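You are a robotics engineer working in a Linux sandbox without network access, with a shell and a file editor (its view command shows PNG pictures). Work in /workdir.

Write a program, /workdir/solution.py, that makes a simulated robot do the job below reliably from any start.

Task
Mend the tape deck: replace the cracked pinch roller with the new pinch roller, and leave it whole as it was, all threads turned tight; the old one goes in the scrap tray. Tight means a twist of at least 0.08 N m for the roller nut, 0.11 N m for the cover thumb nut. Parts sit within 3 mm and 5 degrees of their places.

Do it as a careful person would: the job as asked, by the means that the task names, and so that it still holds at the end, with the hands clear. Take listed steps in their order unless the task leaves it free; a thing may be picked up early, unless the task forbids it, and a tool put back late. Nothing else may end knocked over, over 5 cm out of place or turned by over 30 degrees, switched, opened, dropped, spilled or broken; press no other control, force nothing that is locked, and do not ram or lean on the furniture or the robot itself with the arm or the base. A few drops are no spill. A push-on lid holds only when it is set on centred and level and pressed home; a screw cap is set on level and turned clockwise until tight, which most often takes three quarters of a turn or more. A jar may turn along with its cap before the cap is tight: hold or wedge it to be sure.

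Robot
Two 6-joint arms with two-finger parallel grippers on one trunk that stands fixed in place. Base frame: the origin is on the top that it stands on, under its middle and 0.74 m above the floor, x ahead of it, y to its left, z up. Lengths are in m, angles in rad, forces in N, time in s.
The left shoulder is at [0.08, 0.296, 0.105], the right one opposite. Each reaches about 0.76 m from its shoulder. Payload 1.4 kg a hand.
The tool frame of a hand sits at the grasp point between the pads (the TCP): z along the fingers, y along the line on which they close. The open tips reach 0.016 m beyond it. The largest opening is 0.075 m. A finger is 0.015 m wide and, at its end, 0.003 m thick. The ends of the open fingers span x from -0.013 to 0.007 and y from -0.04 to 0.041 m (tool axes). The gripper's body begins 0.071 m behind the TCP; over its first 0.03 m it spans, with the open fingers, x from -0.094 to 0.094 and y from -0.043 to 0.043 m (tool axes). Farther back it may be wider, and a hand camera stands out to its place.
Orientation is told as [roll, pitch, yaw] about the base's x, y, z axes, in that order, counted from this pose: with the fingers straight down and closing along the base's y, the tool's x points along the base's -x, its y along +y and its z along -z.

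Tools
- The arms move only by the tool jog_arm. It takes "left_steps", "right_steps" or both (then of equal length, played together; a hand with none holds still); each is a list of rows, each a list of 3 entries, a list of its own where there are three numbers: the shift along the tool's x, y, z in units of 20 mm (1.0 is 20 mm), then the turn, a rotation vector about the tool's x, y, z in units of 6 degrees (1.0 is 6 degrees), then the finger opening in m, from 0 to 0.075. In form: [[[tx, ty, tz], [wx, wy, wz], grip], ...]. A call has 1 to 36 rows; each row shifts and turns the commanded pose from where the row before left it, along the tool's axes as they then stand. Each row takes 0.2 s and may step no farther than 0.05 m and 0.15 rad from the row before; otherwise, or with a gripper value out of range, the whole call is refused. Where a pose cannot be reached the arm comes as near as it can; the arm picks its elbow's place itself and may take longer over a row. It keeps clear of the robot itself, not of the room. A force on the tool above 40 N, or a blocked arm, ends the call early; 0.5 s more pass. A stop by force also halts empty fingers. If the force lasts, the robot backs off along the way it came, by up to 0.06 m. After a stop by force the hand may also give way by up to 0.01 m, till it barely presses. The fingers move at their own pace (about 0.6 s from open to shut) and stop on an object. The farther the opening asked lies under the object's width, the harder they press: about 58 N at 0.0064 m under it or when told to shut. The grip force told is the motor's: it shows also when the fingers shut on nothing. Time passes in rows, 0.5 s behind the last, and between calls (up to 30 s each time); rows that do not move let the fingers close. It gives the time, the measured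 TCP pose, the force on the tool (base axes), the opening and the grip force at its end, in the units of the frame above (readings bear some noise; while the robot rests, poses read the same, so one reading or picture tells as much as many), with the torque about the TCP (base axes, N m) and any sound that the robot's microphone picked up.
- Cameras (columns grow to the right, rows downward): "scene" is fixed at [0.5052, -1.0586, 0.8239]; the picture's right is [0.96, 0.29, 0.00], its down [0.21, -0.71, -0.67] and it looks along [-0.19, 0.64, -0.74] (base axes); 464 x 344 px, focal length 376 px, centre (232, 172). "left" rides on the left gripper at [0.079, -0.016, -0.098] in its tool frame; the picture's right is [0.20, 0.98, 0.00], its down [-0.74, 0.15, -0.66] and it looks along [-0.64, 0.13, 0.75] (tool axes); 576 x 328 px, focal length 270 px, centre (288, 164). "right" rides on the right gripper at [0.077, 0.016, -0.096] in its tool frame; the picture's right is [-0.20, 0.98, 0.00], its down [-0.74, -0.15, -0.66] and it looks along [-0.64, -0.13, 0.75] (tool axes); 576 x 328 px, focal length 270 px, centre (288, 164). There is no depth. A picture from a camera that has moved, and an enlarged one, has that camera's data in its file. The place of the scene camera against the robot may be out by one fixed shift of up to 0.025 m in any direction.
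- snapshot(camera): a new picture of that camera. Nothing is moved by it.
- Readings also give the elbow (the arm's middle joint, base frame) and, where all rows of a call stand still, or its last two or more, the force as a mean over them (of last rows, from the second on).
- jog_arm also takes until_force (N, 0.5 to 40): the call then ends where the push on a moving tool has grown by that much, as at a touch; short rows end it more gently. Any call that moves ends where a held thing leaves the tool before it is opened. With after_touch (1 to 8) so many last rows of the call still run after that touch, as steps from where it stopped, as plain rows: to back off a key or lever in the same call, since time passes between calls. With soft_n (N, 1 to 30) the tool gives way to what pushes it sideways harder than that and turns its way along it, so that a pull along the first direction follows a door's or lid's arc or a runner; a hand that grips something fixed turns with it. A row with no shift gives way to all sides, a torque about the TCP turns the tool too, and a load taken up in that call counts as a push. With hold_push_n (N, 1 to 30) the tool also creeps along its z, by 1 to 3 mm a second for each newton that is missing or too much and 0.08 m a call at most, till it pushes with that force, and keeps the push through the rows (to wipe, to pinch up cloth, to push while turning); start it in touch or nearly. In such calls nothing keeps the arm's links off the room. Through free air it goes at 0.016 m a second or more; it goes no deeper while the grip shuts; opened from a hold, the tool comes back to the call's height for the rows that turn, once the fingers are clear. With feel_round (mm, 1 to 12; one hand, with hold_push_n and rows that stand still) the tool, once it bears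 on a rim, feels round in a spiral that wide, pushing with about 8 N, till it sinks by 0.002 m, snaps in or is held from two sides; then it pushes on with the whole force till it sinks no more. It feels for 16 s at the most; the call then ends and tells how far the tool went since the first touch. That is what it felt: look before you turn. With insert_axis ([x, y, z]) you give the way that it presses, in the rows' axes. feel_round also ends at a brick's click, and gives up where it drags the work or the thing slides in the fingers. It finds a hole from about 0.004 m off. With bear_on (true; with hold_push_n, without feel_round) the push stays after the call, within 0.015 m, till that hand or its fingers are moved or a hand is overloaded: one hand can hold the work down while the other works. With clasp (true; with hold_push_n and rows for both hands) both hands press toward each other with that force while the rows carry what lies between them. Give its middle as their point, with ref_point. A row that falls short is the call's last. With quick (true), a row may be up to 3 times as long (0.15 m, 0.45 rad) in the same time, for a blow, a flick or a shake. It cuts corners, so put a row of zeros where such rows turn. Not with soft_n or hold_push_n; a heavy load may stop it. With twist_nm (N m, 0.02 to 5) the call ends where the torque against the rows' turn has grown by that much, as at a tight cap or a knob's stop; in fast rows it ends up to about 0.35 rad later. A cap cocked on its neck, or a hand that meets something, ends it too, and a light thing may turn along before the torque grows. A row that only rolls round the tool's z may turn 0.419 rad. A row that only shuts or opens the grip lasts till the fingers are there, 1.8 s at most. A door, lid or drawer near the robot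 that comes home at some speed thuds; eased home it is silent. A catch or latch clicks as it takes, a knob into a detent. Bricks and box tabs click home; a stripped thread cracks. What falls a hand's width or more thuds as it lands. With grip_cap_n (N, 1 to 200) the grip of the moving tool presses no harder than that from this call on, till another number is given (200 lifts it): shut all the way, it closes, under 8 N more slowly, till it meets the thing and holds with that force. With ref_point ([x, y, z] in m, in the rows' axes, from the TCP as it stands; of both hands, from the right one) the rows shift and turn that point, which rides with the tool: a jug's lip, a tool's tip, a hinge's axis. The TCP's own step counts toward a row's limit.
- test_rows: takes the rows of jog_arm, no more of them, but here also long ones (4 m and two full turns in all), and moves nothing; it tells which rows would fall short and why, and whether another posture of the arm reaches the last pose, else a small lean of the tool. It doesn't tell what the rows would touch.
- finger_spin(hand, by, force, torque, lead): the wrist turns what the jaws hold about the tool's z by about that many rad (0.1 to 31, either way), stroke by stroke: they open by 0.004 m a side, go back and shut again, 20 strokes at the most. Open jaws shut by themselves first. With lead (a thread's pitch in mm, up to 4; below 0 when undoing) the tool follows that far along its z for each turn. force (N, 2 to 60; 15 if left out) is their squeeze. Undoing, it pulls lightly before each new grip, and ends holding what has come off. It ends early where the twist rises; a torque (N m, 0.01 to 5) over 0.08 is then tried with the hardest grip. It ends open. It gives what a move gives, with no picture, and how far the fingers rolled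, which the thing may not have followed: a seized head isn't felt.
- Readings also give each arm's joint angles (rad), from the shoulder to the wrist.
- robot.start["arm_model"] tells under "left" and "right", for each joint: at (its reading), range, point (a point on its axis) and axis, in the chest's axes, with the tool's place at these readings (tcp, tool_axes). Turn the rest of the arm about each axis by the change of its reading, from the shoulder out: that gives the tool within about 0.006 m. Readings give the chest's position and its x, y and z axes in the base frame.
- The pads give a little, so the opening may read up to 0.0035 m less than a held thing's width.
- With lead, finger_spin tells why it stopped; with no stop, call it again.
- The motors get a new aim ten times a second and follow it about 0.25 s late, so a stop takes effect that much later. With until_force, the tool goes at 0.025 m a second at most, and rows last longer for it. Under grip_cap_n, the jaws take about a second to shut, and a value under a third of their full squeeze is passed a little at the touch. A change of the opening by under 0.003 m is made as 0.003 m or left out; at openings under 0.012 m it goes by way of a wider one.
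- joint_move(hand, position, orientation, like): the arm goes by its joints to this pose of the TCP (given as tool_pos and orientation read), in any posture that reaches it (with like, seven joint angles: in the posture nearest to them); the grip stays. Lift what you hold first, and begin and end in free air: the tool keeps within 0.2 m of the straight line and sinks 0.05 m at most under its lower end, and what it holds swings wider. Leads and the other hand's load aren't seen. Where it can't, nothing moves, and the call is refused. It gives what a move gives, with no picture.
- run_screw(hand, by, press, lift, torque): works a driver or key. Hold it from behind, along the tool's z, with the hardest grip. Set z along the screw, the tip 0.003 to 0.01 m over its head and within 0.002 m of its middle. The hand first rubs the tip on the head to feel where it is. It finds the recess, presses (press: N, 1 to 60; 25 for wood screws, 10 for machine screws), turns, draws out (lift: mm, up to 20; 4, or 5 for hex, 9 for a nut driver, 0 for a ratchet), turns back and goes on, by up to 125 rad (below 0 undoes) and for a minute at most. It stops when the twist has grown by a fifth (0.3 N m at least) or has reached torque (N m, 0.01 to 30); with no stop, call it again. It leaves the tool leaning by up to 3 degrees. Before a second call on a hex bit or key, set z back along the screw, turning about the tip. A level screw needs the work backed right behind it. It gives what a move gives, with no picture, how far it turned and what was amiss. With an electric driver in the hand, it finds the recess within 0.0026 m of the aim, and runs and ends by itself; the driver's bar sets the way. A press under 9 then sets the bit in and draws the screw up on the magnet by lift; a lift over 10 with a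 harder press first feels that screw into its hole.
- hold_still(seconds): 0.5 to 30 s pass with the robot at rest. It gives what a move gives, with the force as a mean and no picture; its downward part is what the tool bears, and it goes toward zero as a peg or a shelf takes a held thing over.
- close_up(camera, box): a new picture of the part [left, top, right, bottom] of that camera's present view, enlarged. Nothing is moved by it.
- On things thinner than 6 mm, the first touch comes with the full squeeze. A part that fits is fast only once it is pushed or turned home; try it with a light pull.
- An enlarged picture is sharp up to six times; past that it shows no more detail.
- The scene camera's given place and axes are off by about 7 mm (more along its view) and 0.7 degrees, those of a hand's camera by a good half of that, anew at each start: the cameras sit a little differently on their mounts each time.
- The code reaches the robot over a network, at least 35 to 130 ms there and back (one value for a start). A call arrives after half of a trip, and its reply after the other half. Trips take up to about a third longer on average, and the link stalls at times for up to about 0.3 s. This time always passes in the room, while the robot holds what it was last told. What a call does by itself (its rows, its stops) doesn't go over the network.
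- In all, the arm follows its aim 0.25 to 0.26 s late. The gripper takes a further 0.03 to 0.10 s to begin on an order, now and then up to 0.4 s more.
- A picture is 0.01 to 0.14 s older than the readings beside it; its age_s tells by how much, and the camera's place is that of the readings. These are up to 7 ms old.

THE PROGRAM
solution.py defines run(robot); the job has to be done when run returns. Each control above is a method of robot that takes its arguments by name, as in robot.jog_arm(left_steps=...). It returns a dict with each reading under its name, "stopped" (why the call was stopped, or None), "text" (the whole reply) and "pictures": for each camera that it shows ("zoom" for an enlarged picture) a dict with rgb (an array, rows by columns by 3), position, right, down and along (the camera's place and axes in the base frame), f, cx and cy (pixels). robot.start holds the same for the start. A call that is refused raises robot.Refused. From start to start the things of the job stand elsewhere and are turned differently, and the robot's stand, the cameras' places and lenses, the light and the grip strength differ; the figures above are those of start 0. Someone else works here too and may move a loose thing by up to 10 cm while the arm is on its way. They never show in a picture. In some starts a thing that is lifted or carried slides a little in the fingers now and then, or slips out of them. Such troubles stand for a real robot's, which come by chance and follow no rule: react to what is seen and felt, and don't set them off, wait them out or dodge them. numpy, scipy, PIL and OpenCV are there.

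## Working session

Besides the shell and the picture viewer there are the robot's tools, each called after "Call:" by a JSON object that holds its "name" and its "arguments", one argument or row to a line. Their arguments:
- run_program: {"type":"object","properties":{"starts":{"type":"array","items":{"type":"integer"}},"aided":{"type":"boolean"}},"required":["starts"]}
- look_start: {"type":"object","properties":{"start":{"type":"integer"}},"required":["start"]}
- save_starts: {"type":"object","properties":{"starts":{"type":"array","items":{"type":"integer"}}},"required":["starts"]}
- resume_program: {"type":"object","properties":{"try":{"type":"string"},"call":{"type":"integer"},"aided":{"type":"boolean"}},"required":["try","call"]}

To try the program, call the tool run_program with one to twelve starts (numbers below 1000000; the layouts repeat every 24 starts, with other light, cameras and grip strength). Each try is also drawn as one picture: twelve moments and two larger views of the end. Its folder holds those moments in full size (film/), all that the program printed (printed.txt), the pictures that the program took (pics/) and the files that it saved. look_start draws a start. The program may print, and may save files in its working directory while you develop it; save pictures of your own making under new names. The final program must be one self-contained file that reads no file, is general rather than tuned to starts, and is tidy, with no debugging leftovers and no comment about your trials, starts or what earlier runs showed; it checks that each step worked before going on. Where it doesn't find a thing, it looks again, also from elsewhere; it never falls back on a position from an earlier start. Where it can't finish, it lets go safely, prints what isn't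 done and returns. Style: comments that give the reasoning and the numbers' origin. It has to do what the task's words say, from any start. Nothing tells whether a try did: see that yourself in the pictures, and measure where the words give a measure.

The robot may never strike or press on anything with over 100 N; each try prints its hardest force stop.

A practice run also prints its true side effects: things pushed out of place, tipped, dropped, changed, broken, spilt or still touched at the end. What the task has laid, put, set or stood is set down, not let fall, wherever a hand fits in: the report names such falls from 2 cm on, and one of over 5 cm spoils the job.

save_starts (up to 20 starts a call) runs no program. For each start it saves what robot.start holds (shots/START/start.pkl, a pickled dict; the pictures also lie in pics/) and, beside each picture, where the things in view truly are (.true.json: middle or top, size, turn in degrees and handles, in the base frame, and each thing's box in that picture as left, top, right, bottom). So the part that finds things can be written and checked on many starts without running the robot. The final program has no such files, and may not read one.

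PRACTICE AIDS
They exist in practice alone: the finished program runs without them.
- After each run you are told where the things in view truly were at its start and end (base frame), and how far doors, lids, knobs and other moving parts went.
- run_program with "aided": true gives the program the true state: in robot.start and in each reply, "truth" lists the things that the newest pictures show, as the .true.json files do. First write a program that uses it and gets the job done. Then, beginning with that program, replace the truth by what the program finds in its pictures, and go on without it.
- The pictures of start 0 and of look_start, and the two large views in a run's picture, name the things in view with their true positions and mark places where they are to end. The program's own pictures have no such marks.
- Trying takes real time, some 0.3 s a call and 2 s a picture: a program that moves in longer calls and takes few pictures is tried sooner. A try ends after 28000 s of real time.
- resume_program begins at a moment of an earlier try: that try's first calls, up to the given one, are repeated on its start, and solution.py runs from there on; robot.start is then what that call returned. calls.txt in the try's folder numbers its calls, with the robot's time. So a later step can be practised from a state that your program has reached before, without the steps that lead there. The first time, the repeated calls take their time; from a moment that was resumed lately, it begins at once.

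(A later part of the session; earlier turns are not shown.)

```bash
cd /workdir; cat src/30_shapes.py src/40_arm.py
```

```text
# ---------------------------------------------------------------- shapes, in mm, measured from pictures
# Deck frame: the origin is on the table midway between the two cover studs, x runs along the
# cover from the supply side to the take-up side, y towards the reels, z up.

DECK_TOP = 68.5
REEL_TOP = 73.5
STUDS = ((-69.7, 0.4), (70.1, 0.4))
SPINDLE = (19.8, -3.9)
COVER_FOOT = 69


def deck_outline(eye):
    parts = [rectangle(-78.2, 78.2, -36.2, 36.9, DECK_TOP + 0.2, 5, 1),         # the dark plate
             line((-169, -46.6, DECK_TOP), (169, -46.6, DECK_TOP), (0, -1, 0), 50, 0),
             line((-169, 221.7, DECK_TOP), (169, 221.7, DECK_TOP), (0, 1, 0), 50, 0)]
    for side in (-1, 1):
        reel = circle((88 * side, 138, REEL_TOP), 43.55, 48, 1)
        reel[facing(reel, eye), 2] = DECK_TOP * MM      # its near side shows its foot
        parts += [reel, circle((140 * side, 30, 85.7), 11, 16, 0)]
        if side * eye[0] < 169 * MM:                    # a wooden cheek, seen from the inside
            parts += [line((169.15 * side, -46, DECK_TOP), (169.15 * side, 221, DECK_TOP), (side, 0, 0), 40, -1),
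                      line((181.4 * side, -46, 69.85), (181.4 * side, 221, 69.85), (side, 0, 0), 40, 1)]
    return np.vstack(parts)


# The deck's plan, for searching, and what stands on it and can hide its edges.
DECK_PLAN = np.vstack([rectangle(-181.4, 181.4, -46.6, 221.7, 0, 8, 0),
                       circle((-88, 138, 0), 43.55, 48, 0), circle((88, 138, 0), 43.55, 48, 0)])
DECK_SOLID = box(-182, 182, -47, 222, 0, 70)
FIXTURES = [drum(-70, 0, 5, 68, 123), drum(70, 0, 5, 68, 123), box(-51, -19, 0, 18, 68, 89),
            drum(20, 17, 3, 68, 91), drum(20, -4, 3, 68, 103)]
# The knobs and the reels' hubs look much like loose rings.
KNOBS = [drum(x * side, y, 12, 68, top) for side in (-1, 1) for x, y, top in ((140, 30, 86), (88, 138, 88))]
# The hand also keeps off the reels, the keys along the front, and the leaflet that leans behind the deck.
OBSTACLES = [DECK_SOLID, *FIXTURES, *KNOBS, drum(-88, 138, 45, 68, 74), drum(88, 138, 45, 68, 74),
             box(-170, 170, -62, -47, 0, 60),
             np.vstack([box(-330, 330, 250, 500, 0, 1), box(-330, 330, 330, 500, 269, 270)])]


class Part:
    """A loose part. Its frame lies in the middle of its underside, and its heading is the hand's yaw
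    when gripped. place is its pose in the deck frame; while it is carried, held is its pose in the
    tool frame. home is where it belongs. Coming down there it meets its pin at the height tip,
    and at the height clear it is free to go sideways. berth is its own free spot on the deck.
    It is askew if, after a fall, it does not stand upright on a known floor or on its pin."""
    berth_yaw = None

    def __init__(self, name, home, tip, clear, berth):
        self.name, self.home, self.tip, self.clear = name, np.array(home) * MM, tip * MM, clear * MM
        self.berth = np.r_[berth, DECK_TOP] * MM
        self.place, self.held, self.askew = level(self.home), None, False
        self.grip_across(self.width)

    def grip_across(self, span, gap=15 * MM):
        """Sets what the fingers close to, and how much wider they open."""
        self.span, self.opening = span, min(span + gap, WIDE)

    def on_pin(self):
        return np.linalg.norm(self.place[:2, 3] - self.home[:2]) < 4 * MM and not self.askew

    def corners(self):
        return apply(self.place, self.solid)


class Ring(Part):
    """A round part with a bore; radii are those of the circles on its top."""
    yaws = (0,)
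    yaw_within = 4 * DEG
    BOSS = 0        # the height of a boss under it, which is 4 mm narrower all round

    def __init__(self, name, radii, height, home, tip, berth):
        self.width, self.height = 2 * radii[0] * MM, height * MM
        super().__init__(name, home, tip, tip + 6, berth)
        self.rest = self.home[2]
        self.middle = np.array([0, 0, height + self.BOSS]) / 2 * MM
        self.solid = drum(0, 0, radii[0] + 0.5, 0, height)

        def circles(z, *radii):
            return np.vstack([circle((0, 0, z), radius, int(4 * radius) + 12, 0) for radius in radii])

        self.face = circles(height, *radii)
        self.rims = circles(height, radii[0]), circles(self.BOSS, radii[0])
        self.underside = np.vstack([self.rims[1], circles(0, *radii[1:], *([radii[0] - 4] if self.BOSS else []))])

    def outline(self, eye):
        """Standing, its top tells its place best. Askew, it is known by the face that shows, the near
        half of the other rim and the two flanks."""
        if not self.askew:
            return self.face
        grazing, aside = 0.15 * np.linalg.norm(eye), np.hypot(*eye[:2])
        top, bottom = (rim[facing(rim, eye)] for rim in self.rims)
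        parts = [self.face if eye[2] > self.height + grazing else top, self.underside if eye[2] < -grazing else bottom]
        for side in (-1, 1) if aside > self.width else ():
            out = level((0, 0, 0), np.arctan2(eye[1], eye[0]) + side * np.arccos(self.width / 2 / aside))[:3, 0]
            ends = (out * self.width / 2 / MM + [0, 0, z] for z in (self.BOSS, self.height / MM))
            parts.append(line(*ends, out, int(0.8 * self.height / MM), 0))
        return np.vstack(parts)

    def lying(self):
        """Its poses at rest on a floor: upright, upside down where that differs, and on edge."""
        yield np.eye(4)
        if self.BOSS:
            yield frame((0, 0, self.height), FINGERS_DOWN)
        for yaw in np.arange(0, 360 if self.BOSS else 180, 15) * DEG:
            yield level((0, 0, self.width / 2), yaw) @ frame(axes=turn([0, np.pi / 2, 0])) @ frame(-self.middle)


class Nut(Ring):
    """A ring with a thread, which takes from the boss's side only. Set on its stud, it rests all its
    turns above its seat."""
    TURNS, BOSS = 6, 3

    def __init__(self, name, radii, height, home, tip, berth, pitch):
        super().__init__(name, radii, height, home, tip, berth)
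        self.pitch = pitch * MM
        self.rest += self.TURNS * self.pitch


class Cover(Part):
    """The head cover. It is hollow: its top plate meets the studs' tips."""
    width, height, rest = 56 * MM, 41 * MM, COVER_FOOT * MM
    berth_yaw = 90 * DEG        # between the reels
    yaws = np.arange(0, 180, 2) * DEG
    yaw_within = 0.5 * DEG      # 0.6 mm at the studs
    middle = np.array([0, 0, 12.8]) * MM    # held low, so that the hand can lift it over the studs without leaning
    label, rim = rectangle(-52.1, 52.1, -12.2, 12.2, 42.1, 3, -1), rectangle(-86, 86, -28, 28, 41, 5, 0)
    face = np.vstack([label, rim])
    solid = box(-86, 86, -28, 28, 0, 42)

    def __init__(self):
        super().__init__('head cover', (*np.mean(STUDS, axis=0), COVER_FOOT), 85, 146, (0, 132))

    def outline(self, eye):
        holes = [circle((x, 0, 41), 3.5, 12, 0) for x in (-70, 70)]
        return np.vstack([self.label, self.rim[~facing(self.rim, eye)], *holes])

    def lying(self):
        """It may come to rest on something, tilted about the middle of its top."""
        for turns in product((0, -15, 15, -30, 30), (0, -7, 7, -14, 14, -21, 21), (0, -4, 4)):
            yield frame((0, 0, self.height), turn(np.array(turns) * DEG)) @ frame((0, 0, -self.height))


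# The scrap tray, 130 by 100 mm: points that are red, and a band round it that is not.
TRAY_FLOOR = 4 * MM
TRAY_INSIDE = np.stack(np.meshgrid(np.linspace(-60, 60, 16), np.linspace(-45, 45, 12), [0]), -1).reshape(-1, 3) * MM
TRAY_AROUND = np.vstack([rectangle(-65 - d, 65 + d, -50 - d, 50 + d, 0, 6, 0)[:, :3] for d in (10, 18)])

# A finger's outline in the tool frame, y counted from its inner face: the outer edge
# from the tip upwards, and the inner face's edge across the tip and up its far side.
FINGER_OUTER = np.array([(6.8, 2.76, 16.2), (6.86, 7.71, -12.0), (6.88, 23.29, -49.5)])
FINGER_INNER = np.array([(6.22, 0.07, 15.46), (-4.14, 0.07, 15.62), (-15.7, 0.07, 2.85), (-36.6, 0, -21.7)])
FINGER_ROOT = np.array([(8, 26, -58), (8, 0, -58), (-50, 0, -40)])


def finger_outline(opening):
    parts = []
    for side in (-1, 1):
        outer, inner = ((p + [0, opening / 2 / MM, 0]) * [1, side, 1] for p in (FINGER_OUTER, FINGER_INNER))
        parts += [line(outer[0], outer[1], (0, side, 0), 20, 1), line(outer[1], outer[2], (0, side, 0), 16, 1)]
        if side < 0 or opening > 0.042:                 # else the camera is behind that inner face
            parts += [line(inner[0], inner[1], (0, -side, 0), 8, 1), line(inner[1], inner[2], (0, -side, 0), 14, 1)]
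        parts.append(line(0.9 * outer[0] + 0.1 * inner[0], 0.4 * outer[0] + 0.6 * inner[0], (0.3, 0, 1), 3, 1))
    return np.vstack(parts)


def hand_solids(opening):
    solids = [box(-50, 12, -70, 70, -75, -57)]
    for side in (-1, 1):
        for corners in (np.vstack([FINGER_OUTER[:2], FINGER_INNER]),
                        np.vstack([FINGER_OUTER[1:], FINGER_INNER[2:], FINGER_ROOT])):
            solids.append((corners * MM + [0, opening / 2, 0]) * [1, side, 1])
    return solids


def hand_bodies(opening):
    """For keeping them clear: the fingers, which widen and thicken from their tips, the
    gripper's body, its camera and the wrist."""
    half = opening / 2 / MM
    cuts = [box(back, 7, half, half + thick, z, z)
            for z, back, thick in ((16, -4, 3), (-12, -29, 9), (-40, -52, 22), (-58, -52, 27))]
    fingers = [np.vstack(part) * [1, side, 1] for part in (cuts[:2], cuts[1:]) for side in (-1, 1)]
    side = max(45, half + 27)
    return [*fingers, box(-62, 10, -side, side, -75, -56), box(-94, 10, -45, 45, -101, -68),
            box(62, 96, 0, 32, -115, -80), drum(-44, 0, 45, -260, -100)]


# ---------------------------------------------------------------- the arm

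class Arm:
    """Moves the right hand to true poses, given in the deck frame.

    The motors' readings are out by a fixed angle at each joint. These angles and the deck's
    place are fitted to the hand poses seen in pictures; what is left over at the latest
    picture is added as a local correction.
    """
    ROW = 0.2
    # The soft wrist joints follow their command this much later than the big ones (s).
    DELAY = np.array([0, 0, 0, 0.14, 0.14, 0.14])
    STIFFNESS = np.array([80, 80, 80, 10, 10, 10])      # N m a radian, from pushes on the deck
    MARGIN = 0.035          # room at a joint's end for the command to lead the joint
    # The elbow is straight at 0.25 rad. Kept bent, it also keeps the upper arm off the deck's studs.
    LEAST_BEND = 0.8

    def __init__(self, robot):
        self.robot = robot
        self.kinematics = Kinematics(robot.start)
        self.offsets = np.zeros(6)
        self.deck = np.eye(4)
        self.correction = np.zeros(6)
        self.sightings = []
        self.take(robot.start)
        self.command = self.joints.copy()
        self.goal = self.joints.copy()
        self.grip = min(self.opening, WIDE)
        self.adrift = False
        self.sticking = np.array([1.4, 1.2, 1.4, 1.3, 1.7, 1.5])     # in units of the sliding friction

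    def take(self, reply):
        """Keeps a reply's readings. Angles read to 0.1 degree only, so the place is matched exactly."""
        self.reading = reply
        self.opening = reply['right_width']
        rough = np.array(reply['right_joint angles'])[Kinematics.JOINTS]
        self.joints = self.kinematics.solve(read_pose(reply), rough, rough - 0.02, rough + 0.02)
        return reply

    def model(self, joints):
        return inverse(self.deck) @ self.kinematics.pose(joints + self.offsets)

    def pose(self, joints=None):
        return nudged(self.model(self.joints if joints is None else joints), self.correction)

    def joints_for(self, pose, near=None):
        """The joints' ranges hold both for their readings and for their true angles."""
        low = self.kinematics.low + np.maximum(self.MARGIN + self.offsets, 0.01)
        high = self.kinematics.high - np.maximum(self.MARGIN - self.offsets, 0.01)
        low[2] = self.LEAST_BEND
        near = self.goal if near is None else near
        target = self.deck @ nudged(pose, -self.correction)
        return self.kinematics.solve(target, near + self.offsets, low, high) - self.offsets

    def reached(self, pose):
        """The pose that the hand would truly take for this one."""
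        point = pose[:3, 3]
        halfway = self.easy_yaw(point) + wrapped(yaw_of(pose) - self.easy_yaw(point)) / 2
        return self.pose(self.joints_for(pose, self.joints_for(upright(point, halfway))))

    def shoulder(self):
        return apply(inverse(self.deck), self.kinematics.points[0])

    def reach(self):
        return np.linalg.norm((self.pose(self.goal)[:3, 3] - self.shoulder())[:2])

    def easy_yaw(self, point):
        """The yaw at which the wrist's roll is in the middle of its range: away from the shoulder."""
        away = point - self.shoulder()
        return np.arctan2(away[1], away[0])

    def roll_range(self, point):
        """The lowest and highest yaw at which the hand can stand upright on the point."""
        ends = []
        for step in (-3 * DEG, 3 * DEG):
            yaw, joints = self.easy_yaw(point), self.goal
            while abs(yaw - self.easy_yaw(point)) < 130 * DEG:
                pose = upright(point, yaw + step)
                joints = self.joints_for(pose, joints)
                if abs(difference(self.pose(joints), pose)[5]) > 0.5 * DEG:
                    break
                yaw += step
            ends.append(yaw)
        return ends

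    def friction(self):
        """How far each joint trails its command while it slides (rad), from ramps up and down.
        The shoulder's friction grows with its load, that is with the arm's reach."""
        return np.array([7, 2.5 + 58 * self.reach(), 15, 10.5, 11, 11]) * 1e-3

    def learn(self, seen, refit):
        """Takes in the hand's true pose as a picture showed it."""
        if refit:
            self.sightings.append((self.joints, seen))
            start = self.deck

            def misses(x):
                deck = nudged(start, np.r_[x[6:9], 0, 0, x[9]])
                rows = [difference(deck @ pose, self.kinematics.pose(joints + x[:6]))
                        for joints, pose in self.sightings]
                # Good to 0.5 mm and 0.2 degrees; the big joints are seldom out by over a degree.
                return np.r_[(np.array(rows) / np.repeat([0.5 * MM, 0.2 * DEG], 3)).ravel(),
                             x[:6] / (np.array([1, 0.5, 0.5, 3, 3, 3]) * DEG)]

            x = least_squares(misses, np.r_[self.offsets, np.zeros(4)], x_scale=0.01, loss='soft_l1',
                              f_scale=2, max_nfev=8).x
            self.offsets, self.deck = x[:6], nudged(start, np.r_[x[6:9], 0, 0, x[9]])
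        self.correction = difference(seen, self.model(self.joints))

    def rows(self, commands):
        """Joint commands as relative tool steps, and whether they need quick rows."""
        rows, last, longest = [], self.kinematics.pose(self.command), 0
        for joints in commands:
            pose = self.kinematics.pose(joints)
            step = inverse(last) @ pose
            shift, spin = step[:3, 3], turn_vector(step)
            # A plain row may step 0.05 m and 0.15 rad, a quick one three times as far.
            length = max(np.linalg.norm(shift) / 0.049, np.linalg.norm(spin) / 0.148)
            parts = int(length / 3) + 1
            for k in range(parts):
                rows.append([(turn(-spin * k / parts) @ shift / parts / 0.02).tolist(),
                             (spin / parts / (6 * DEG)).tolist(), float(self.grip)])
            last, longest = pose, max(longest, length)
        return rows, longest > 1

    def leeway(self, poses):
        """The robot keeps well clear of its own body. This is how far it would let the hand stray
        at the end of a way through the poses, in steps of 4 mm; under zero if it would not get there."""
        path = self.path(poses, 0.1, 0.42)
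        count = len(self.rows(path)[0])
        strays = [self.joints_for(nudged(poses[-1], size * MM * way), path[-1])
                  for size in (4, 8) for way in np.vstack([np.eye(6)[:2], -np.eye(6)[:3]])]
        text = self.robot.test_rows(right_steps=self.rows([*path, *strays])[0][:36])['text']
        short = re.search(r'fall short: row (\d+)', text)
        return 4 * MM * ((int(short[1]) - 1 - count) // 5 if short else 2)

    def play(self, commands, **options):
        """Sends joint commands, one a row. Tells whether all were played."""
        commands = np.clip(commands, self.kinematics.low + 0.012, self.kinematics.high - 0.012)
        rows, quick = self.rows(commands)
        self.command = commands[-1]
        if quick:
            options['quick'] = True
        for first in range(0, len(rows), 36):
            reply = self.take(self.robot.jog_arm(right_steps=rows[first:first + 36], **options))
            if reply['stopped'] or 'short by' in reply['text']:
                # The robot has put its command where the hand is, to within the friction.
                self.command, self.goal, self.adrift = self.joints.copy(), self.joints.copy(), True
                return False
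        return True

    def regain(self):
        """After a stop, in free air: shaking brings the joints onto the robot's true command."""
        if self.adrift:
            self.adrift = False
            sizes = np.linspace(2.8, 1.4, 10) * (-1) ** np.arange(10)
            self.play([*(self.command + size * self.friction() for size in sizes), self.command])
            self.command, self.goal = self.joints.copy(), self.joints.copy()

    def path(self, poses, pace, spin):
        """Joints along straight lines through the poses, a row every pace (m) or spin (rad),
        and every 25 mm of height."""
        stops = [self.pose(self.goal)]
        for pose in poses:
            rolls = [wrapped(yaw_of(p) - self.easy_yaw(p[:3, 3])) for p in (stops[-1], pose)]
            if abs(rolls[1] - rolls[0]) > 140 * DEG:        # the short way round may lead past the roll's end
                middle = (stops[-1][:3, 3] + pose[:3, 3]) / 2
                stops.append(upright(middle, self.easy_yaw(middle) + np.mean(rolls)))
            stops.append(pose)
        joints, path = self.goal, []
        for last, pose in zip(stops, stops[1:]):
            step = difference(pose, last)
            count = 1 + int(max(np.linalg.norm(step[:3]) / pace, np.linalg.norm(step[3:]) / spin, abs(step[2]) / 0.025))
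            for k in range(1, count + 1):
                joints = self.joints_for(nudged(last, step * k / count), joints)
                path.append(joints)

    def follow(self, path, dither=0.0, press=0.0, **options):
        """Runs along a joint path. Each command leads its joint by its friction and its delay.
        A dither, in units of the friction, keeps a part from jamming on its pin; press is a
        downward force (N) that the joints keep up on the way."""
        self.goal = path[-1]
        friction = self.friction()
        lead = np.clip(self.command - self.joints, -friction, friction)
        path = np.vstack([self.joints, path, path[-1], path[-1]])
        commands = []
        for k in range(1, len(path) - 1):
            lead = np.clip(lead + friction * (path[k] - path[k - 1]) / 0.002, -friction, friction)
            speed = (path[k + 1] - path[k - 1]) / (2 * self.ROW)
            load = -press * self.kinematics.forward(path[k] + self.offsets)[1][2] / self.STIFFNESS
            commands.append(path[k] + lead + load + self.DELAY * speed + dither * friction * (-1) ** k)
        return self.play([*commands, self.goal], **options)

    def move(self, *poses, pace=0.025, spin=0.22, **options):
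        return self.follow(self.path(poses, pace, spin), **options)

    def recentre(self):
        """After a move in free air. My copy of the robot's command, summed up from relative
        rows, drifts by some mrad in a hundred calls; it shows in what the joints miss their goal by."""
        self.command = self.command + 0.3 * np.clip(self.joints - self.goal, -0.015, 0.015)

    def trim(self, target, held=np.eye(4), within=0.5 * MM, yaw_within=3 * DEG):
        """Brings the held frame onto the target's place and yaw, finer than friction lets a plain
        move: a pulse of one row slides a joint by half of what it exceeds its sticking by.
        Only shoulder and wrist are pulsed; what that tilts the hand is slight. A miss of over
        8 mm is not friction's doing, and is not pushed against."""
        used, told, bias = [1, 3, 4, 5], [0, 1, 2, 5], np.zeros(6)
        slack = np.array([within, within, max(within, 1 * MM), yaw_within])
        for _ in range(8):
            pose = self.pose() @ held
            error = difference(target, pose)[told]
            if np.linalg.norm(error[:2]) < within and np.all(np.abs(error) < slack) or np.abs(error[:3]).max() > 8 * MM:
                return
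            effect = np.array([difference(self.pose(self.joints + 1e-3 * axis) @ held, pose)[told] / 1e-3
                               for axis in np.eye(6)[used]]).T
            wanted, moved = np.zeros(6), np.zeros(6)
            wanted[used] = np.linalg.solve(effect, error * (np.abs(error) > [0, 0, 0.7, 0.7] * slack))
            wanted[used] *= np.linalg.norm(effect * wanted[used] / slack[:, None], axis=0) > 0.55
            self.goal = np.where(wanted != 0, self.joints + wanted, self.goal)
            sticking = self.sticking * self.friction() * np.sign(wanted)
            if not self.play([self.goal + sticking + np.clip(wanted, -0.02, 0.02), self.goal]):
                return
            # A pulse falls short where the joint sticks harder, or its command lies farther back.
            moved[used] = np.linalg.solve(effect, difference(self.pose() @ held, pose)[told])
            short = 0.6 * np.clip(wanted - moved, -0.008, 0.008) * (wanted != 0)
            self.sticking = np.clip(self.sticking + 0.7 * short * np.sign(wanted) / self.friction(), 0.8, 2.4)
            short = np.clip(bias + short, -0.01, 0.01) - bias
            self.command, bias = self.command - short, bias + short
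            log('    pulse', error * [1e3, 1e3, 1e3, 1 / DEG], wanted[used] * 1e3, moved[used] * 1e3, self.sticking[used].round(2).tolist())  # DEV

    def sinking(self, depth):
        """The joints that lower the hand by the shoulder alone. The hand works at about the
        shoulder's height, so this is nearly straight down, and no other joint's friction errs."""
        fall = (self.pose()[2, 3] - self.pose(self.joints + [0, 1e-3, 0, 0, 0, 0])[2, 3]) / 1e-3
        return self.joints + [0, depth / fall, 0, 0, 0, 0]

    def set_grip(self, opening, **options):
        self.grip = opening
        return self.play([self.command], **options)
```

```bash
cd /workdir; cat src/50_eyes.py
```

```text
# ---------------------------------------------------------------- the hand camera

class Eyes:
    """Finds the hand's true pose over the deck, and the loose things, in the hand camera's pictures."""
    ANYHOW = np.repeat([3 * MM, 10 * DEG], 3)       # how far a guess may be out for a thing that lies askew

    def __init__(self, robot, arm, things):
        self.robot, self.arm, self.things = robot, arm, things
        # The pose of the tool in the camera's axes: as told at first, then as the fingers show.
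        self.tool_view = inverse(Picture(robot.start['pictures']['right']).camera) @ read_pose(robot.start)
        self.picture = None

    def snapshot(self, camera='right'):
        return Picture(self.robot.snapshot(camera=camera)['pictures'][camera])

    def close_up(self, view, point, zoom):
        half = self.picture.size / zoom / 2
        middle = np.clip(self.picture.project(view, point), half, self.picture.size - half)
        corners = np.round(np.r_[middle - half, middle + half]).astype(int).tolist()
        return Picture(self.robot.close_up(camera='right', box=corners)['pictures']['zoom'])

    def view(self):
        return self.tool_view @ inverse(self.arm.pose())

    def hand_mask(self, picture):
        return picture.mask(self.tool_view, hand_solids(self.arm.opening))

    def pose_of(self, thing):
        return thing.place if thing.held is None else self.arm.pose() @ thing.held

    def solids(self, but=None):
        return [apply(self.pose_of(thing), thing.solid) for thing in self.things
                if thing is not but and self.pose_of(thing) is not None]

    def fit_fingers(self):
        """The camera sits up to 12 mm and half a degree off its told place; the fingers show where."""
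        self.picture = self.snapshot()
        samples, pose = finger_outline(self.arm.opening), self.tool_view
        for picture, reaches in ((self.picture, (16, 10, 6, 4, 2)), (self.close_up(pose, (0, 0, 0), 2.6), (5, 3, 2))):
            fit = Fit(picture, np.eye(4), pose, lambda view: samples[picture.shows(view, samples[:, :3])],
                      [6 * MM] * 3 + [0.25 * DEG] * 3, reaches)
            pose = fit.pose
        log('fingers %.2f' % fit.share, inverse(pose)[:3, 3] / MM)  # DEV
        if fit.share > 0.7:
            self.tool_view = pose
        return fit.share > 0.7

    def track(self, spread, reaches):
        """Fits the deck in the picture, from the arm's idea of its pose. Gives the fit and the true pose."""
        picture, tool = self.picture, self.arm.pose()
        hand_mask, solids = self.hand_mask(picture), FIXTURES + self.solids()
        # The deck is fitted as a body that turns about the place of the fingertips.
        pivot = frame(tool[:3, 3])

        def outline(pivot_view):
            deck_view = pivot_view @ inverse(pivot)
            samples = deck_outline(inverse(deck_view)[:3, 3])
            samples = samples[picture.shows(deck_view, samples[:, :3], hand_mask | picture.mask(deck_view, solids))]
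            samples[:, :3] -= pivot[:3, 3]
            return samples

        fit = Fit(picture, self.view(), pivot, outline, np.repeat(spread, 3), reaches)
        return fit, pivot @ inverse(fit.pose) @ tool

    def look(self, refit=False):
        """Takes a picture and corrects the arm's idea of its pose by what it shows of the deck."""
        self.picture = self.snapshot()
        fit, tool = self.track((2 * MM, 0.6 * DEG), (6, 4, 2.5, 1.5))
        log('  look %.2f %d' % (fit.share, fit.count), difference(tool, self.arm.pose())[:3] / MM, (difference(tool, self.arm.pose())[3:] / DEG).round(1))  # DEV
        good = fit.share > 0.7 and fit.count > 20
        if good:
            self.arm.learn(tool, refit and fit.count > 70)
        return good

    def catch_deck(self, tries):
        """The same from a rough idea, by fits from guesses ever farther off. At first the wrist's
        joints are out by up to 6 degrees, and the scene camera's idea of the deck by up to 70 mm."""
        arm, chance = self.arm, np.random.default_rng(0)
        self.picture, correction = self.snapshot(), arm.correction
        for k in range(tries):
            reach = min(20 + 0.3 * k, 90) * MM
            arm.correction = correction + chance.uniform(-1, 1, 6) * [reach, reach, 0, *[3 * DEG] * 3] * (k > 0)
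            fit, tool = self.track((20 * MM, 5 * DEG), (16, 14, 10, 8, 6, 4, 2.5, 1.5))
            arm.correction = correction
            if fit.share > 0.78 and fit.count > 90:     # a wrong fit finds up to two thirds of the edges
                log('  caught %d %.2f %d' % (k, fit.share, fit.count), difference(tool, arm.pose())[:3] / MM)  # DEV
                arm.learn(tool, True)
                return True
        return False

    def enlarge(self, thing, view):
        """A close-up of the latest picture on a thing, unless it is big in it anyway."""
        zoom = np.min(self.picture.size / (np.ptp(self.picture.project(view, thing.face[:, :3]), axis=0) + 30))
        return self.close_up(view, (0, 0, thing.height), min(zoom, 3.5)) if zoom > 1.5 else self.picture

    def fit(self, thing, world, guess, spread, picture=None):
        """Fits a thing in a close-up; world is the view of its pose's frame."""
        picture = picture or self.enlarge(thing, world @ guess)
        hidden = self.hand_mask(picture)

        def outline(view):
            samples = thing.outline(inverse(view)[:3, 3])
            return samples[picture.shows(view, samples[:, :3], hidden)]

        pixel = np.linalg.norm(apply(world @ guess, (0, 0, 0))) / picture.focal
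        reaches = np.maximum(np.array([3, 2, 1.2, 0.8, 0.8]) * MM / pixel, 2)
        fit = Fit(picture, world, guess, outline, spread, reaches, least_contrast=5)
        # A wrong fit finds under a third of the edges; on a shiny nut a right one may find only half.
        fit.picture, fit.good = picture, fit.share > 0.45 and fit.count > 0.3 * len(thing.face)
        log('  fit', thing.name, '%.2f %d/%d' % (fit.share, fit.count, len(thing.face)), fit.pose[:3, 3] / MM, 'd', difference(fit.pose, guess)[:3] / MM, (difference(fit.pose, guess)[3:] / DEG).round(1), 'tilt %.0f' % (tilt_of(fit.pose) / DEG) if thing.askew else '')  # DEV
        return fit

    def measure(self, thing, guess=None, least_share=0):
        """Refines where a thing stands; tells whether it is there."""
        guess = thing.place if guess is None else guess
        # Heights on the deck are known; the table's is known less well, so far from the deck.
        rise = 0.2 * MM if guess[2, 3] > 0.05 else 3 * MM
        spread = self.ANYHOW if thing.askew else [3 * MM, 3 * MM, rise, 0.05 * DEG, 0.05 * DEG, 3 * DEG]
        fit = self.fit(thing, self.view(), guess, spread)
        good = fit.good and fit.share > least_share
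        if good:
            thing.place = fit.pose
        return good

    def gauge(self, thing, heights):
        """Finds how high a thing sits on its pin, near one of the heights; tells whether it is there."""
        fits, picture = [], None
        for height in heights:
            guess = level((*thing.home[:2], height), 0 if isinstance(thing, Cover) else heading(thing.place))
            fits.append(self.fit(thing, self.view(), guess, [0.4 * MM, 0.4 * MM, 3 * MM, 1e-3, 1e-3, 1 * DEG], picture))
            picture = fits[-1].picture
        best = max(fits, key=lambda fit: fit.count)
        good = best.good and np.linalg.norm(best.pose[:2, 3] - thing.home[:2]) < 2 * MM
        if good:
            thing.place = best.pose
        return good

    def measure_held(self, thing):
        """Checks how a thing sits in the fingers, and takes it in if it has slid."""
        fit = self.fit(thing, self.tool_view, thing.held, [2 * MM, 2 * MM, 0.2 * MM, 0.1 * DEG, 0.1 * DEG, 2 * DEG])
        # Between flat pads it can only shift along them and pivot about the closing line.
        spread, picture = [2 * MM, 0.5 * MM, 2 * MM, 0.3 * DEG, 4 * DEG, 1 * DEG], fit.picture
        if not fit.good or np.linalg.norm(difference(fit.pose, thing.held)[:3]) > 0.6 * MM:
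            slid = self.fit(thing, self.tool_view, thing.held, spread, picture)
            fit = slid if slid.count > 0.9 * fit.count else fit
        if not fit.good:
            steps = product(np.arange(-4, 21, 4) * MM, np.arange(-24, 25, 8) * DEG)
            fits = [self.fit(thing, self.tool_view, nudged(thing.held, np.array([0, 0, slide, 0, pivot, 0])), spread, picture)
                    for slide, pivot in steps]
            fit = max([fit, *(far for far in fits if far.share > 0.6)], key=lambda fit: fit.count)
        if fit.good:
            thing.held = fit.pose
        return fit.good

    def screened(self, thing, screen):
        """Whether the screen stands between the camera and a thing."""
        solid, ray = Solid(screen.corners()), np.linspace(apply(thing.place, thing.middle), inverse(self.view())[:3, 3])
        return thing is not screen and min(solid.beyond(point[None]) for point in ray) < 2 * MM

    def rummage(self, thing, picture, hidden, spot, reach, cell, allowed=None):
        """The score and the pose for each way in which a fallen thing may lie near a level pose on a floor."""
        centre = apply(spot, (0, 0, 0.7 * thing.height))
        top = TopView(picture, self.view(), centre, reach + np.abs(thing.solid).max() + 0.016, cell, hidden)
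        free = top.seen & (np.abs(top.points - centre).max(axis=2) <= reach)
        if allowed is not None:
            free &= allowed(top.points)
        poses = [spot @ way for way in thing.lying() if free.any()]
        return [top.find_body(thing.outline(apply(inverse(pose), top.eye)), pose, free) for pose in poses]

    def identify(self, thing, spots):
        """The pose of a fallen thing near one of the spots, however it lies, or None."""
        picture = self.enlarge(thing, self.view() @ spots[len(spots) // 2])
        hidden, cell = self.hand_mask(picture), np.abs(thing.solid).max() ** 0.5 * 0.005
        finds = [find for spot in spots for find in self.rummage(thing, picture, hidden, spot, 8 * MM, cell)]
        finds.sort(key=lambda find: -find[0])
        fits = [self.fit(thing, self.view(), pose, self.ANYHOW, picture) for _, pose in finds[:5 + 2 * len(spots)]]
        # With so much freedom, a wrong fit finds up to 0.6 of the edges.
        fits = [fit for fit in fits if fit.share > 0.65 and fit.count > 0.6 * len(thing.face)]
        return max(fits, key=lambda fit: fit.count * fit.share).pose if fits else None

    def search(self, thing, centre, reach, allowed=None):
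        """Looks for a thing that stands at centre's height; gives the score and the pose."""
        view, hidden = self.view(), self.hand_mask(self.picture)
        if centre[2] < 0.05:
            hidden |= self.picture.mask(view, [DECK_SOLID])
        size = np.abs(thing.face[:, :2]).max()
        top = TopView(self.picture, view, centre + [0, 0, thing.height], reach + size, 1 * MM, hidden)
        free = np.linalg.norm((top.points - centre)[..., :2], axis=2) < reach
        if allowed is not None:
            free &= allowed(top.points)
        score, pose = top.find(thing.face, thing.yaws, free)
        log('  search', thing.name, '%.2f' % score, pose[:3, 3] / MM)  # DEV
        # Both ends of the cover look alike: it is taken to lie nearly the way it did.
        yaw = 0 if thing.place is None else heading(thing.place)
        if len(thing.yaws) > 1:
            yaw += wrapped(2 * (heading(pose) - yaw)) / 2
        return score, level(pose[:3, 3] - [0, 0, thing.height], yaw)

    def search_tray(self, centre, reach):
        """The score and the pose of a red oblong on the table: up to 1 for its inside and 1 for around it."""
        view = self.view()
        hidden = self.hand_mask(self.picture) | self.picture.mask(view, [DECK_SOLID, *self.solids()])
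        top = TopView(self.picture, view, np.r_[centre[:2], 0.014], reach + 0.09, 3 * MM, hidden)
        # Its red is over 1.8 times its green in any light; the table's is under 1.3 times.
        red = np.where(top.colour[..., 0] > 1.55 * top.colour[..., 1], 1.0, -1.0)[..., None] * top.seen[..., None]

        def score_map(pose):
            return (top.scores(red, apply(pose, TRAY_INSIDE), np.ones((len(TRAY_INSIDE), 1)))
                    - top.scores(red, apply(pose, TRAY_AROUND), np.ones((len(TRAY_AROUND), 1))))

        near = np.linalg.norm(top.points[..., :2] - centre[:2], axis=2) < reach
        score, pose = top.best(score_map, np.arange(0, 180, 6) * DEG, near)
        log('  tray %.2f' % score, pose[:3, 3] / MM, '%.0f' % (heading(pose) / DEG))  # DEV
        return score, raised(pose, TRAY_FLOOR - pose[2, 3])
```

```bash
cd /workdir; sed -n 1,300p src/60_job.py
```

```text
# ---------------------------------------------------------------- handling things

class Hand:
    """Finds, takes, carries and puts the parts."""
    TRAVEL = 0.155      # the TCP's height at which fingers and a held ring pass over the studs
    CEILING = 0.19      # higher up, the wrist is at its end and the hand leans
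    GAP = 0.015         # the fingers open this much wider than a thing
    # Places over the deck, with the wrist's roll in degrees, from which its edges show well.
    STATIONS = ((-0.07, 0, -50), (-0.07, 0, 50), (0.07, 0, 60), (0.07, 0, -50), (0, 0.09, -30))
    # Places over the deck and beside it from which the camera covers all that the arm can reach.
    LOOKOUTS = np.array([(-260, 70), (-240, 120), (-150, 60), (-70, 10), (-60, 110), (60, -10), (60, 110),
                         (150, 50), (130, -80), (0, -110)]) * MM

    def __init__(self, robot, cover, rings):
        self.robot, self.cover, self.rings = robot, cover, rings
        self.arm = Arm(robot)
        self.eyes = Eyes(robot, self.arm, [cover, *rings])
        self.carried = None
        self.tray = None
        self.shunned = []       # poses that the hand did not get to

    # ------------------------------------------------------------ getting about

    def move(self, *poses, slack=0.0, **options):
        """A move that has to arrive, and to keep what it carries. Near its own body or a joint's
        end the robot may cut it short; it is then taken up again, slowly."""
        arm = self.arm
        played = arm.move(*poses, **options)
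        for _ in range(2):
            if not played and not arm.reading['stopped']:
                played = arm.move(poses[-1], pace=6 * MM)
        self.check_hold()
        miss = np.linalg.norm((arm.pose() - poses[-1])[:3, 3])
        if miss > 6 * MM: show(arm, 'MISS', poses[-1])  # DEV
        # In free air the soft arm ends up to 11 mm off, and more when it is stretched out.
        if arm.reading['stopped'] or miss > max(slack, 11 * MM, 0.035 * arm.reach()):
            self.give_way(poses[-1])

    def give_way(self, target):
        """Stops pressing on what is in the way, rises a little, and shuns the target from now on."""
        arm = self.arm
        self.shunned.append(target)
        arm.goal = arm.joints.copy()
        arm.move(raised(arm.pose(), np.clip(self.CEILING - arm.pose()[2, 3], 0, 0.015)), pace=5 * MM)
        raise Blocked('the hand is blocked')

    def check_hold(self):
        thing = self.carried
        if thing is not None and self.arm.opening < thing.width - 4 * MM:
            self.let_go()
            raise Lost(f'the {thing.name} is lost')

    def route(self, target):
        """Up, round the shoulder in an arc, so as to keep clear of the arm's own foot, and down."""
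        arm = self.arm
        here, shoulder = arm.pose(arm.goal), arm.shoulder()
        height = max(self.TRAVEL, here[2, 3], target[2, 3])
        if np.linalg.norm(difference(target, here) / np.repeat([15 * MM, 10 * DEG], 3) * [1, 1, 0, 1, 1, 1]) < 1:
            height = max(here[2, 3], target[2, 3])
        ends = np.array([(np.linalg.norm((pose[:3, 3] - shoulder)[:2]), arm.easy_yaw(pose[:3, 3]),
                          wrapped(yaw_of(pose) - arm.easy_yaw(pose[:3, 3]))) for pose in (here, target)])
        count = int(np.max(np.abs(ends[1] - ends[0])[1:] / [25 * DEG, 100 * DEG])) + 1
        arc = [upright((*(shoulder[:2] + radius * np.array([np.cos(angle), np.sin(angle)])), height), angle + roll)
               for radius, angle, roll in np.linspace(*ends, count + 1)[1:-1]]
        return [raised(here, height - here[2, 3]), *arc, raised(target, height - target[2, 3]), target]

    def travel(self, target, opening=None):
        """The fingers take a new opening only when they are up, clear of everything."""
        arm = self.arm
        up, *across, target = self.route(target)
        if up[2, 3] > arm.pose(arm.goal)[2, 3] + 3 * MM:
            self.move(up, pace=0.015)
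        arm.regain()
        arm.grip = opening or arm.grip
        # The long cover's ends would dip in a fast swing.
        self.move(*across, **({'pace': 0.015, 'spin': 0.13} if self.carried is self.cover else {}))
        arm.recentre()
        if target[2, 3] < across[-1][2, 3] - 1 * MM:
            self.move(target, pace=0.012)

    def visit(self, target, opening=None):
        """Travels to a pose that can be done without; tells whether it got there."""
        try:
            self.travel(target, opening)
        except Blocked:
            return False
        return True

    def station(self, x, y, roll, height=TRAVEL):
        point = np.array([x, y, height])
        return upright(point, self.arm.easy_yaw(point) + roll * DEG)

    def opening_for(self, thing):
        return min(thing.width + self.GAP, WIDE)

    def choose(self, poses, thing, floor, approach):
        """Of tool poses at a thing, the one with most room, up to 10 mm, from all that stands about
        and from the robot itself; approach(pose) is where the hand comes from."""
        arm = self.arm
        foot = [drum(0, 0, 50, 0, 52), drum(0, 0, 36, 0, 100), drum(0, 0, 20, 0, 400)]      # the trunk
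        foot += [corners + [*arm.kinematics.points[0][:2], 0]
                 for corners in (drum(0, 0, 42, 0, 70), drum(0, 0, 58, 70, 140))]           # the shoulder
        around = [*OBSTACLES, *self.eyes.solids(but=thing), *(apply(inverse(arm.deck), corners) for corners in foot)]
        around = [Solid(corners) for corners in around if corners[:, 2].max() > floor + 3 * MM]
        hand = [Solid(corners) for corners in hand_bodies(self.opening_for(thing))]

        def cost(pose):
            """Leaning and rolling count against a pose, and so does having been blocked near it."""
            roll = wrapped(yaw_of(pose) - arm.easy_yaw(pose[:3, 3]))
            blocked = sum(np.linalg.norm(difference(pose, other) / np.repeat([0.05, 25 * DEG], 3)) < 1
                          for other in self.shunned)
            return ((0.15 * lean_of(pose) + 0.005 * abs(roll)) / DEG + 10 * blocked) * MM

        def room(pose, least):
            """The slower checks are left out once the room is known to be under the least."""
            gap = min(part.gap(at, solid) for at in (pose, approach(pose)) for part in hand for solid in around)
            if gap < least or np.linalg.norm(difference(arm.reached(pose), pose)[3:]) > 2 * DEG:
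                return -1
            return min(gap, arm.leeway([*self.route(approach(pose)), pose]) + 2 * MM)

        best, merit = None, -1
        for pose in sorted(poses, key=cost):
            least = max(merit + cost(pose), -1 * MM)
            if least < 10 * MM and (found := room(pose, least)) > least:
                best, merit = pose, found - cost(pose)
        if best is None:
            raise Failure(f'the hand has no room at the {thing.name}')
        log('chose room %.0f lean %.0f roll %.0f' % ((merit + cost(best)) / MM, lean_of(best) / DEG, wrapped(yaw_of(best) - arm.easy_yaw(best[:3, 3])) / DEG))  # DEV
        return best

    def yaws_at(self, point):
        return self.arm.easy_yaw(point) + np.arange(-110, 111, 10) * DEG

    # ------------------------------------------------------------ finding

    def find_deck(self):
        """Till the wrist's offsets are known, the hand stays 10 mm higher than it travels later."""
        arm, eyes, height = self.arm, self.eyes, self.TRAVEL + 0.01
        arm.grip = WIDE
        arm.move(raised(arm.pose(), height - arm.pose()[2, 3]))
        for _ in range(3):
            scene, middle = eyes.snapshot('scene'), np.r_[arm.kinematics.points[0][:2] + [0.2, 0], 0.071]
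            top = TopView(scene, inverse(scene.camera), middle, 0.7, 5 * MM)
            score, pose = top.find(DECK_PLAN, np.arange(0, 360, 4) * DEG)
            if score > 0.4:
                arm.deck = raised(pose, -pose[2, 3])
                # Over something dark a fingertip does not show; it is then looked at from elsewhere.
                poses = [self.station(*station, height) for station in ((0, 0, 0), *self.STATIONS)]
                if (any(self.visit(pose) and eyes.fit_fingers() for pose in poses)
                        and self.visit(poses[0]) and eyes.catch_deck(700)):
                    return
            # The arm may be hiding the deck: swing it aside and look again.
            arm.follow(np.linspace(arm.goal, [-1.2, *arm.goal[1:]], 15))
        raise Failure('the tape deck was not found')

    def calibrate(self):
        """Pictures from poses that differ in place and roll tell the joints' offsets."""
        seen = sum(self.visit(self.station(*station)) and self.eyes.catch_deck(30) for station in self.STATIONS)
        log('offsets', self.arm.offsets / DEG)  # DEV
        if seen < 3:
            raise Failure('the deck is not seen well enough to work on it')

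    def survey(self, near):
        """Takes pictures from one lookout after another, first those that face a point.
        Gives the middle of what each shows."""
        arm, views = self.arm, []
        for point in np.c_[self.LOOKOUTS, np.full(len(self.LOOKOUTS), self.TRAVEL)]:
            for yaw in arm.easy_yaw(point) + np.array([-40, 15, 70]) * DEG:
                views.append((point[:2] + 0.04 * np.array([np.cos(yaw), np.sin(yaw)]), upright(point, yaw)))
        for middle, pose in sorted(views, key=lambda view: np.linalg.norm(view[0] - near[:2])):
            opening = None if self.carried else 0.004       # shut fingers hide least
            if arm.leeway(self.route(pose)) > 0 and self.visit(pose, opening):
                self.eyes.look()
                yield middle

    def floors(self, points, thing):
        """The height on which a thing would stand at each point; -1 where something else stands."""
        x, y = np.abs(points[..., 0]) / MM, points[..., 1] / MM
        floors = np.select([np.hypot(x - 88, y - 138) < 43, (x < 181) & (y > -46) & (y < 221), (x < 330) & (y > 250)],
                           [REEL_TOP * MM, DECK_TOP * MM, -1], 0)
        if thing is not self.cover:
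            inside = np.all(np.abs(apply(inverse(self.cover.place), points)[..., :2]) < [0.086, 0.028], axis=2)
            floors[inside] = self.cover.place[2, 3] + self.cover.height
            others = [ring.place[:2, 3] for ring in self.rings if ring is not thing and ring.place is not None]
            for taken in others + [knob[:, :2].mean(0) for knob in KNOBS]:
                floors[np.linalg.norm(points[..., :2] - taken, axis=2) < 0.018] = -1
        return floors

    def hunt(self, thing):
        """Looks for a thing on its pin and on all that it may stand on."""
        eyes = self.eyes
        log('HUNT', thing.name)  # DEV
        # What has not been seen yet is sought on the arm's own side of the deck first.
        near = np.array([-0.3, 0.08, 0]) if thing.place is None else thing.place[:3, 3]
        over_pin = upright((*thing.home[:2], self.TRAVEL), 90 * DEG)
        if np.linalg.norm(near[:2] - thing.home[:2]) < 0.03 and self.visit(over_pin, self.opening_for(thing)):
            eyes.look()
            if eyes.gauge(thing, np.linspace(thing.home[2], max(thing.tip - 2 * MM, thing.rest), 4)):
                return
        for middle in self.survey(near):
            heights = (0, DECK_TOP * MM, REEL_TOP * MM, self.cover.place[2, 3] + self.cover.height)
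            finds = [eyes.search(thing, np.r_[middle, height], 0.26,
                                 lambda points: self.floors(points, thing) == height) for height in heights]
            for score, pose in sorted(finds, key=lambda find: -find[0]):
                if score > 0.5 and eyes.measure(thing, pose, least_share=0.55):
                    return
        raise Failure(f'the {thing.name} was not found')

    def find_tray(self):
        """The far side of the deck from the arm is searched first."""
        for middle in self.survey(np.array([0.3, 0.05]) if self.tray is None else self.tray[:2, 3]):
            score, pose = self.eyes.search_tray(middle, 0.3)
            if score > 1.2:
                self.tray = pose
                return
        raise Failure('the scrap tray was not found')

    def sight(self, thing, reach=0.012):
        """Finds a thing near its place in the latest picture."""
        score, pose = self.eyes.search(thing, thing.place[:3, 3], reach)
        if not (score > 0.25 and self.eyes.measure(thing, pose)):
            raise Lost(f'the {thing.name} is lost')

    # ------------------------------------------------------------ taking

    def grasp(self, thing, yaw, lean=0.0):
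        """The tool's pose for gripping. Leant about its closing line, the pads stay upright; they
        pinch 10 mm beyond the TCP, with their lowest corner as high as when the hand is upright."""
        tool = upright((0, 0, 0), yaw) @ frame(axes=turn([0, lean, 0]))
        lowest = apply(tool, np.vstack([FINGER_OUTER, FINGER_INNER]) * MM)[:, 2].min()
        offset = np.r_[-apply(tool, (0, 0, 0.01))[:2], thing.grip_height - 16.2 * MM - lowest]
        return frame(thing.place[:3, 3] + offset, tool[:3, :3])

    def reach_for(self, thing, yaw=None):
        """Brings the open fingers round a thing, at the yaw or else wherever there is room."""
        arm, point, lean = self.arm, thing.place[:3, 3], 0.0

        def hover(pose):
            return backed(pose, thing.height + 0.018)       # from there the fingers do not hide it

        if thing is self.cover:
            yaw = heading(thing.place)
        elif yaw is None:
            ways = list(product(self.yaws_at(point), np.array([0, 15, -15, 30, -30, -40]) * DEG))
            poses = [self.grasp(thing, *way) for way in ways]
            best = self.choose(poses, thing, point[2], hover)
            yaw, lean = next(way for way, pose in zip(ways, poses) if pose is best)
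        self.travel(hover(self.grasp(thing, yaw, lean)), self.opening_for(thing))
        self.eyes.look(refit=True)
        self.sight(thing)
        if thing is self.cover:
            yaw = heading(thing.place)
        thing.place = level(thing.place[:3, 3], yaw)
        target = self.grasp(thing, yaw, lean)
        self.move(backed(target, thing.height + 2 * MM), target, pace=0.008)
        if thing.place[2, 3] > 0.05:        # on the table the deck is too far to tell the pose better
            self.eyes.look()
        self.settle(target, 0.7 * MM, 2 * thing.yaw_within)
        show(arm, 'at ' + thing.name, target)  # DEV

    def settle(self, target, within, yaw_within):
        self.arm.trim(target, within=within, yaw_within=yaw_within)
        if np.linalg.norm((self.arm.pose() - target)[:3, 3]) > 4 * MM:
            self.give_way(target)

    def close_on(self, thing, force=25):
        self.arm.set_grip(0, grip_cap_n=force)
        self.check_grip(thing)

    def check_grip(self, thing):
        if abs(self.arm.opening - thing.width) > 3.5 * MM:
            self.arm.set_grip(self.opening_for(thing))
            raise Lost(f'the {thing.name} is lost')

    def take(self, thing):
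        """Grips a thing and notes how it sits in the hand, while it still stands level."""
        if isinstance(thing, Nut) and thing.on_pin():
            return self.unscrew(thing)
        # On the spindle, the capstan and the heads leave room for the fingers on one line only.
        self.reach_for(thing, 90 * DEG if thing.on_pin() and thing.home[2] < 0.09 else None)
        self.close_on(thing)
        if thing.place[2, 3] > 0.05:
            self.eyes.look()
        else:
            self.eyes.picture = self.eyes.snapshot()
        tool = self.arm.pose()
        thing.place[:2, 3] -= tool[:2, 1] * apply(inverse(tool), thing.place[:3, 3])[1]     # the fingers centre it
        self.eyes.measure(thing)
        thing.held, self.carried = inverse(self.arm.pose()) @ thing.place, thing
        show(self.arm, 'holds', None, 'held', thing.held[:3, 3] / MM)  # DEV

    def holding_at(self, point, yaw):
        """The tool's pose that holds the carried thing level on the point."""
        return level(point, yaw) @ inverse(self.carried.held)

    def slide(self, height, pace=2.5 * MM):
        """Moves the carried thing straight along its pin; gives the height that its underside got to."""
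        here = self.eyes.pose_of(self.carried)
```

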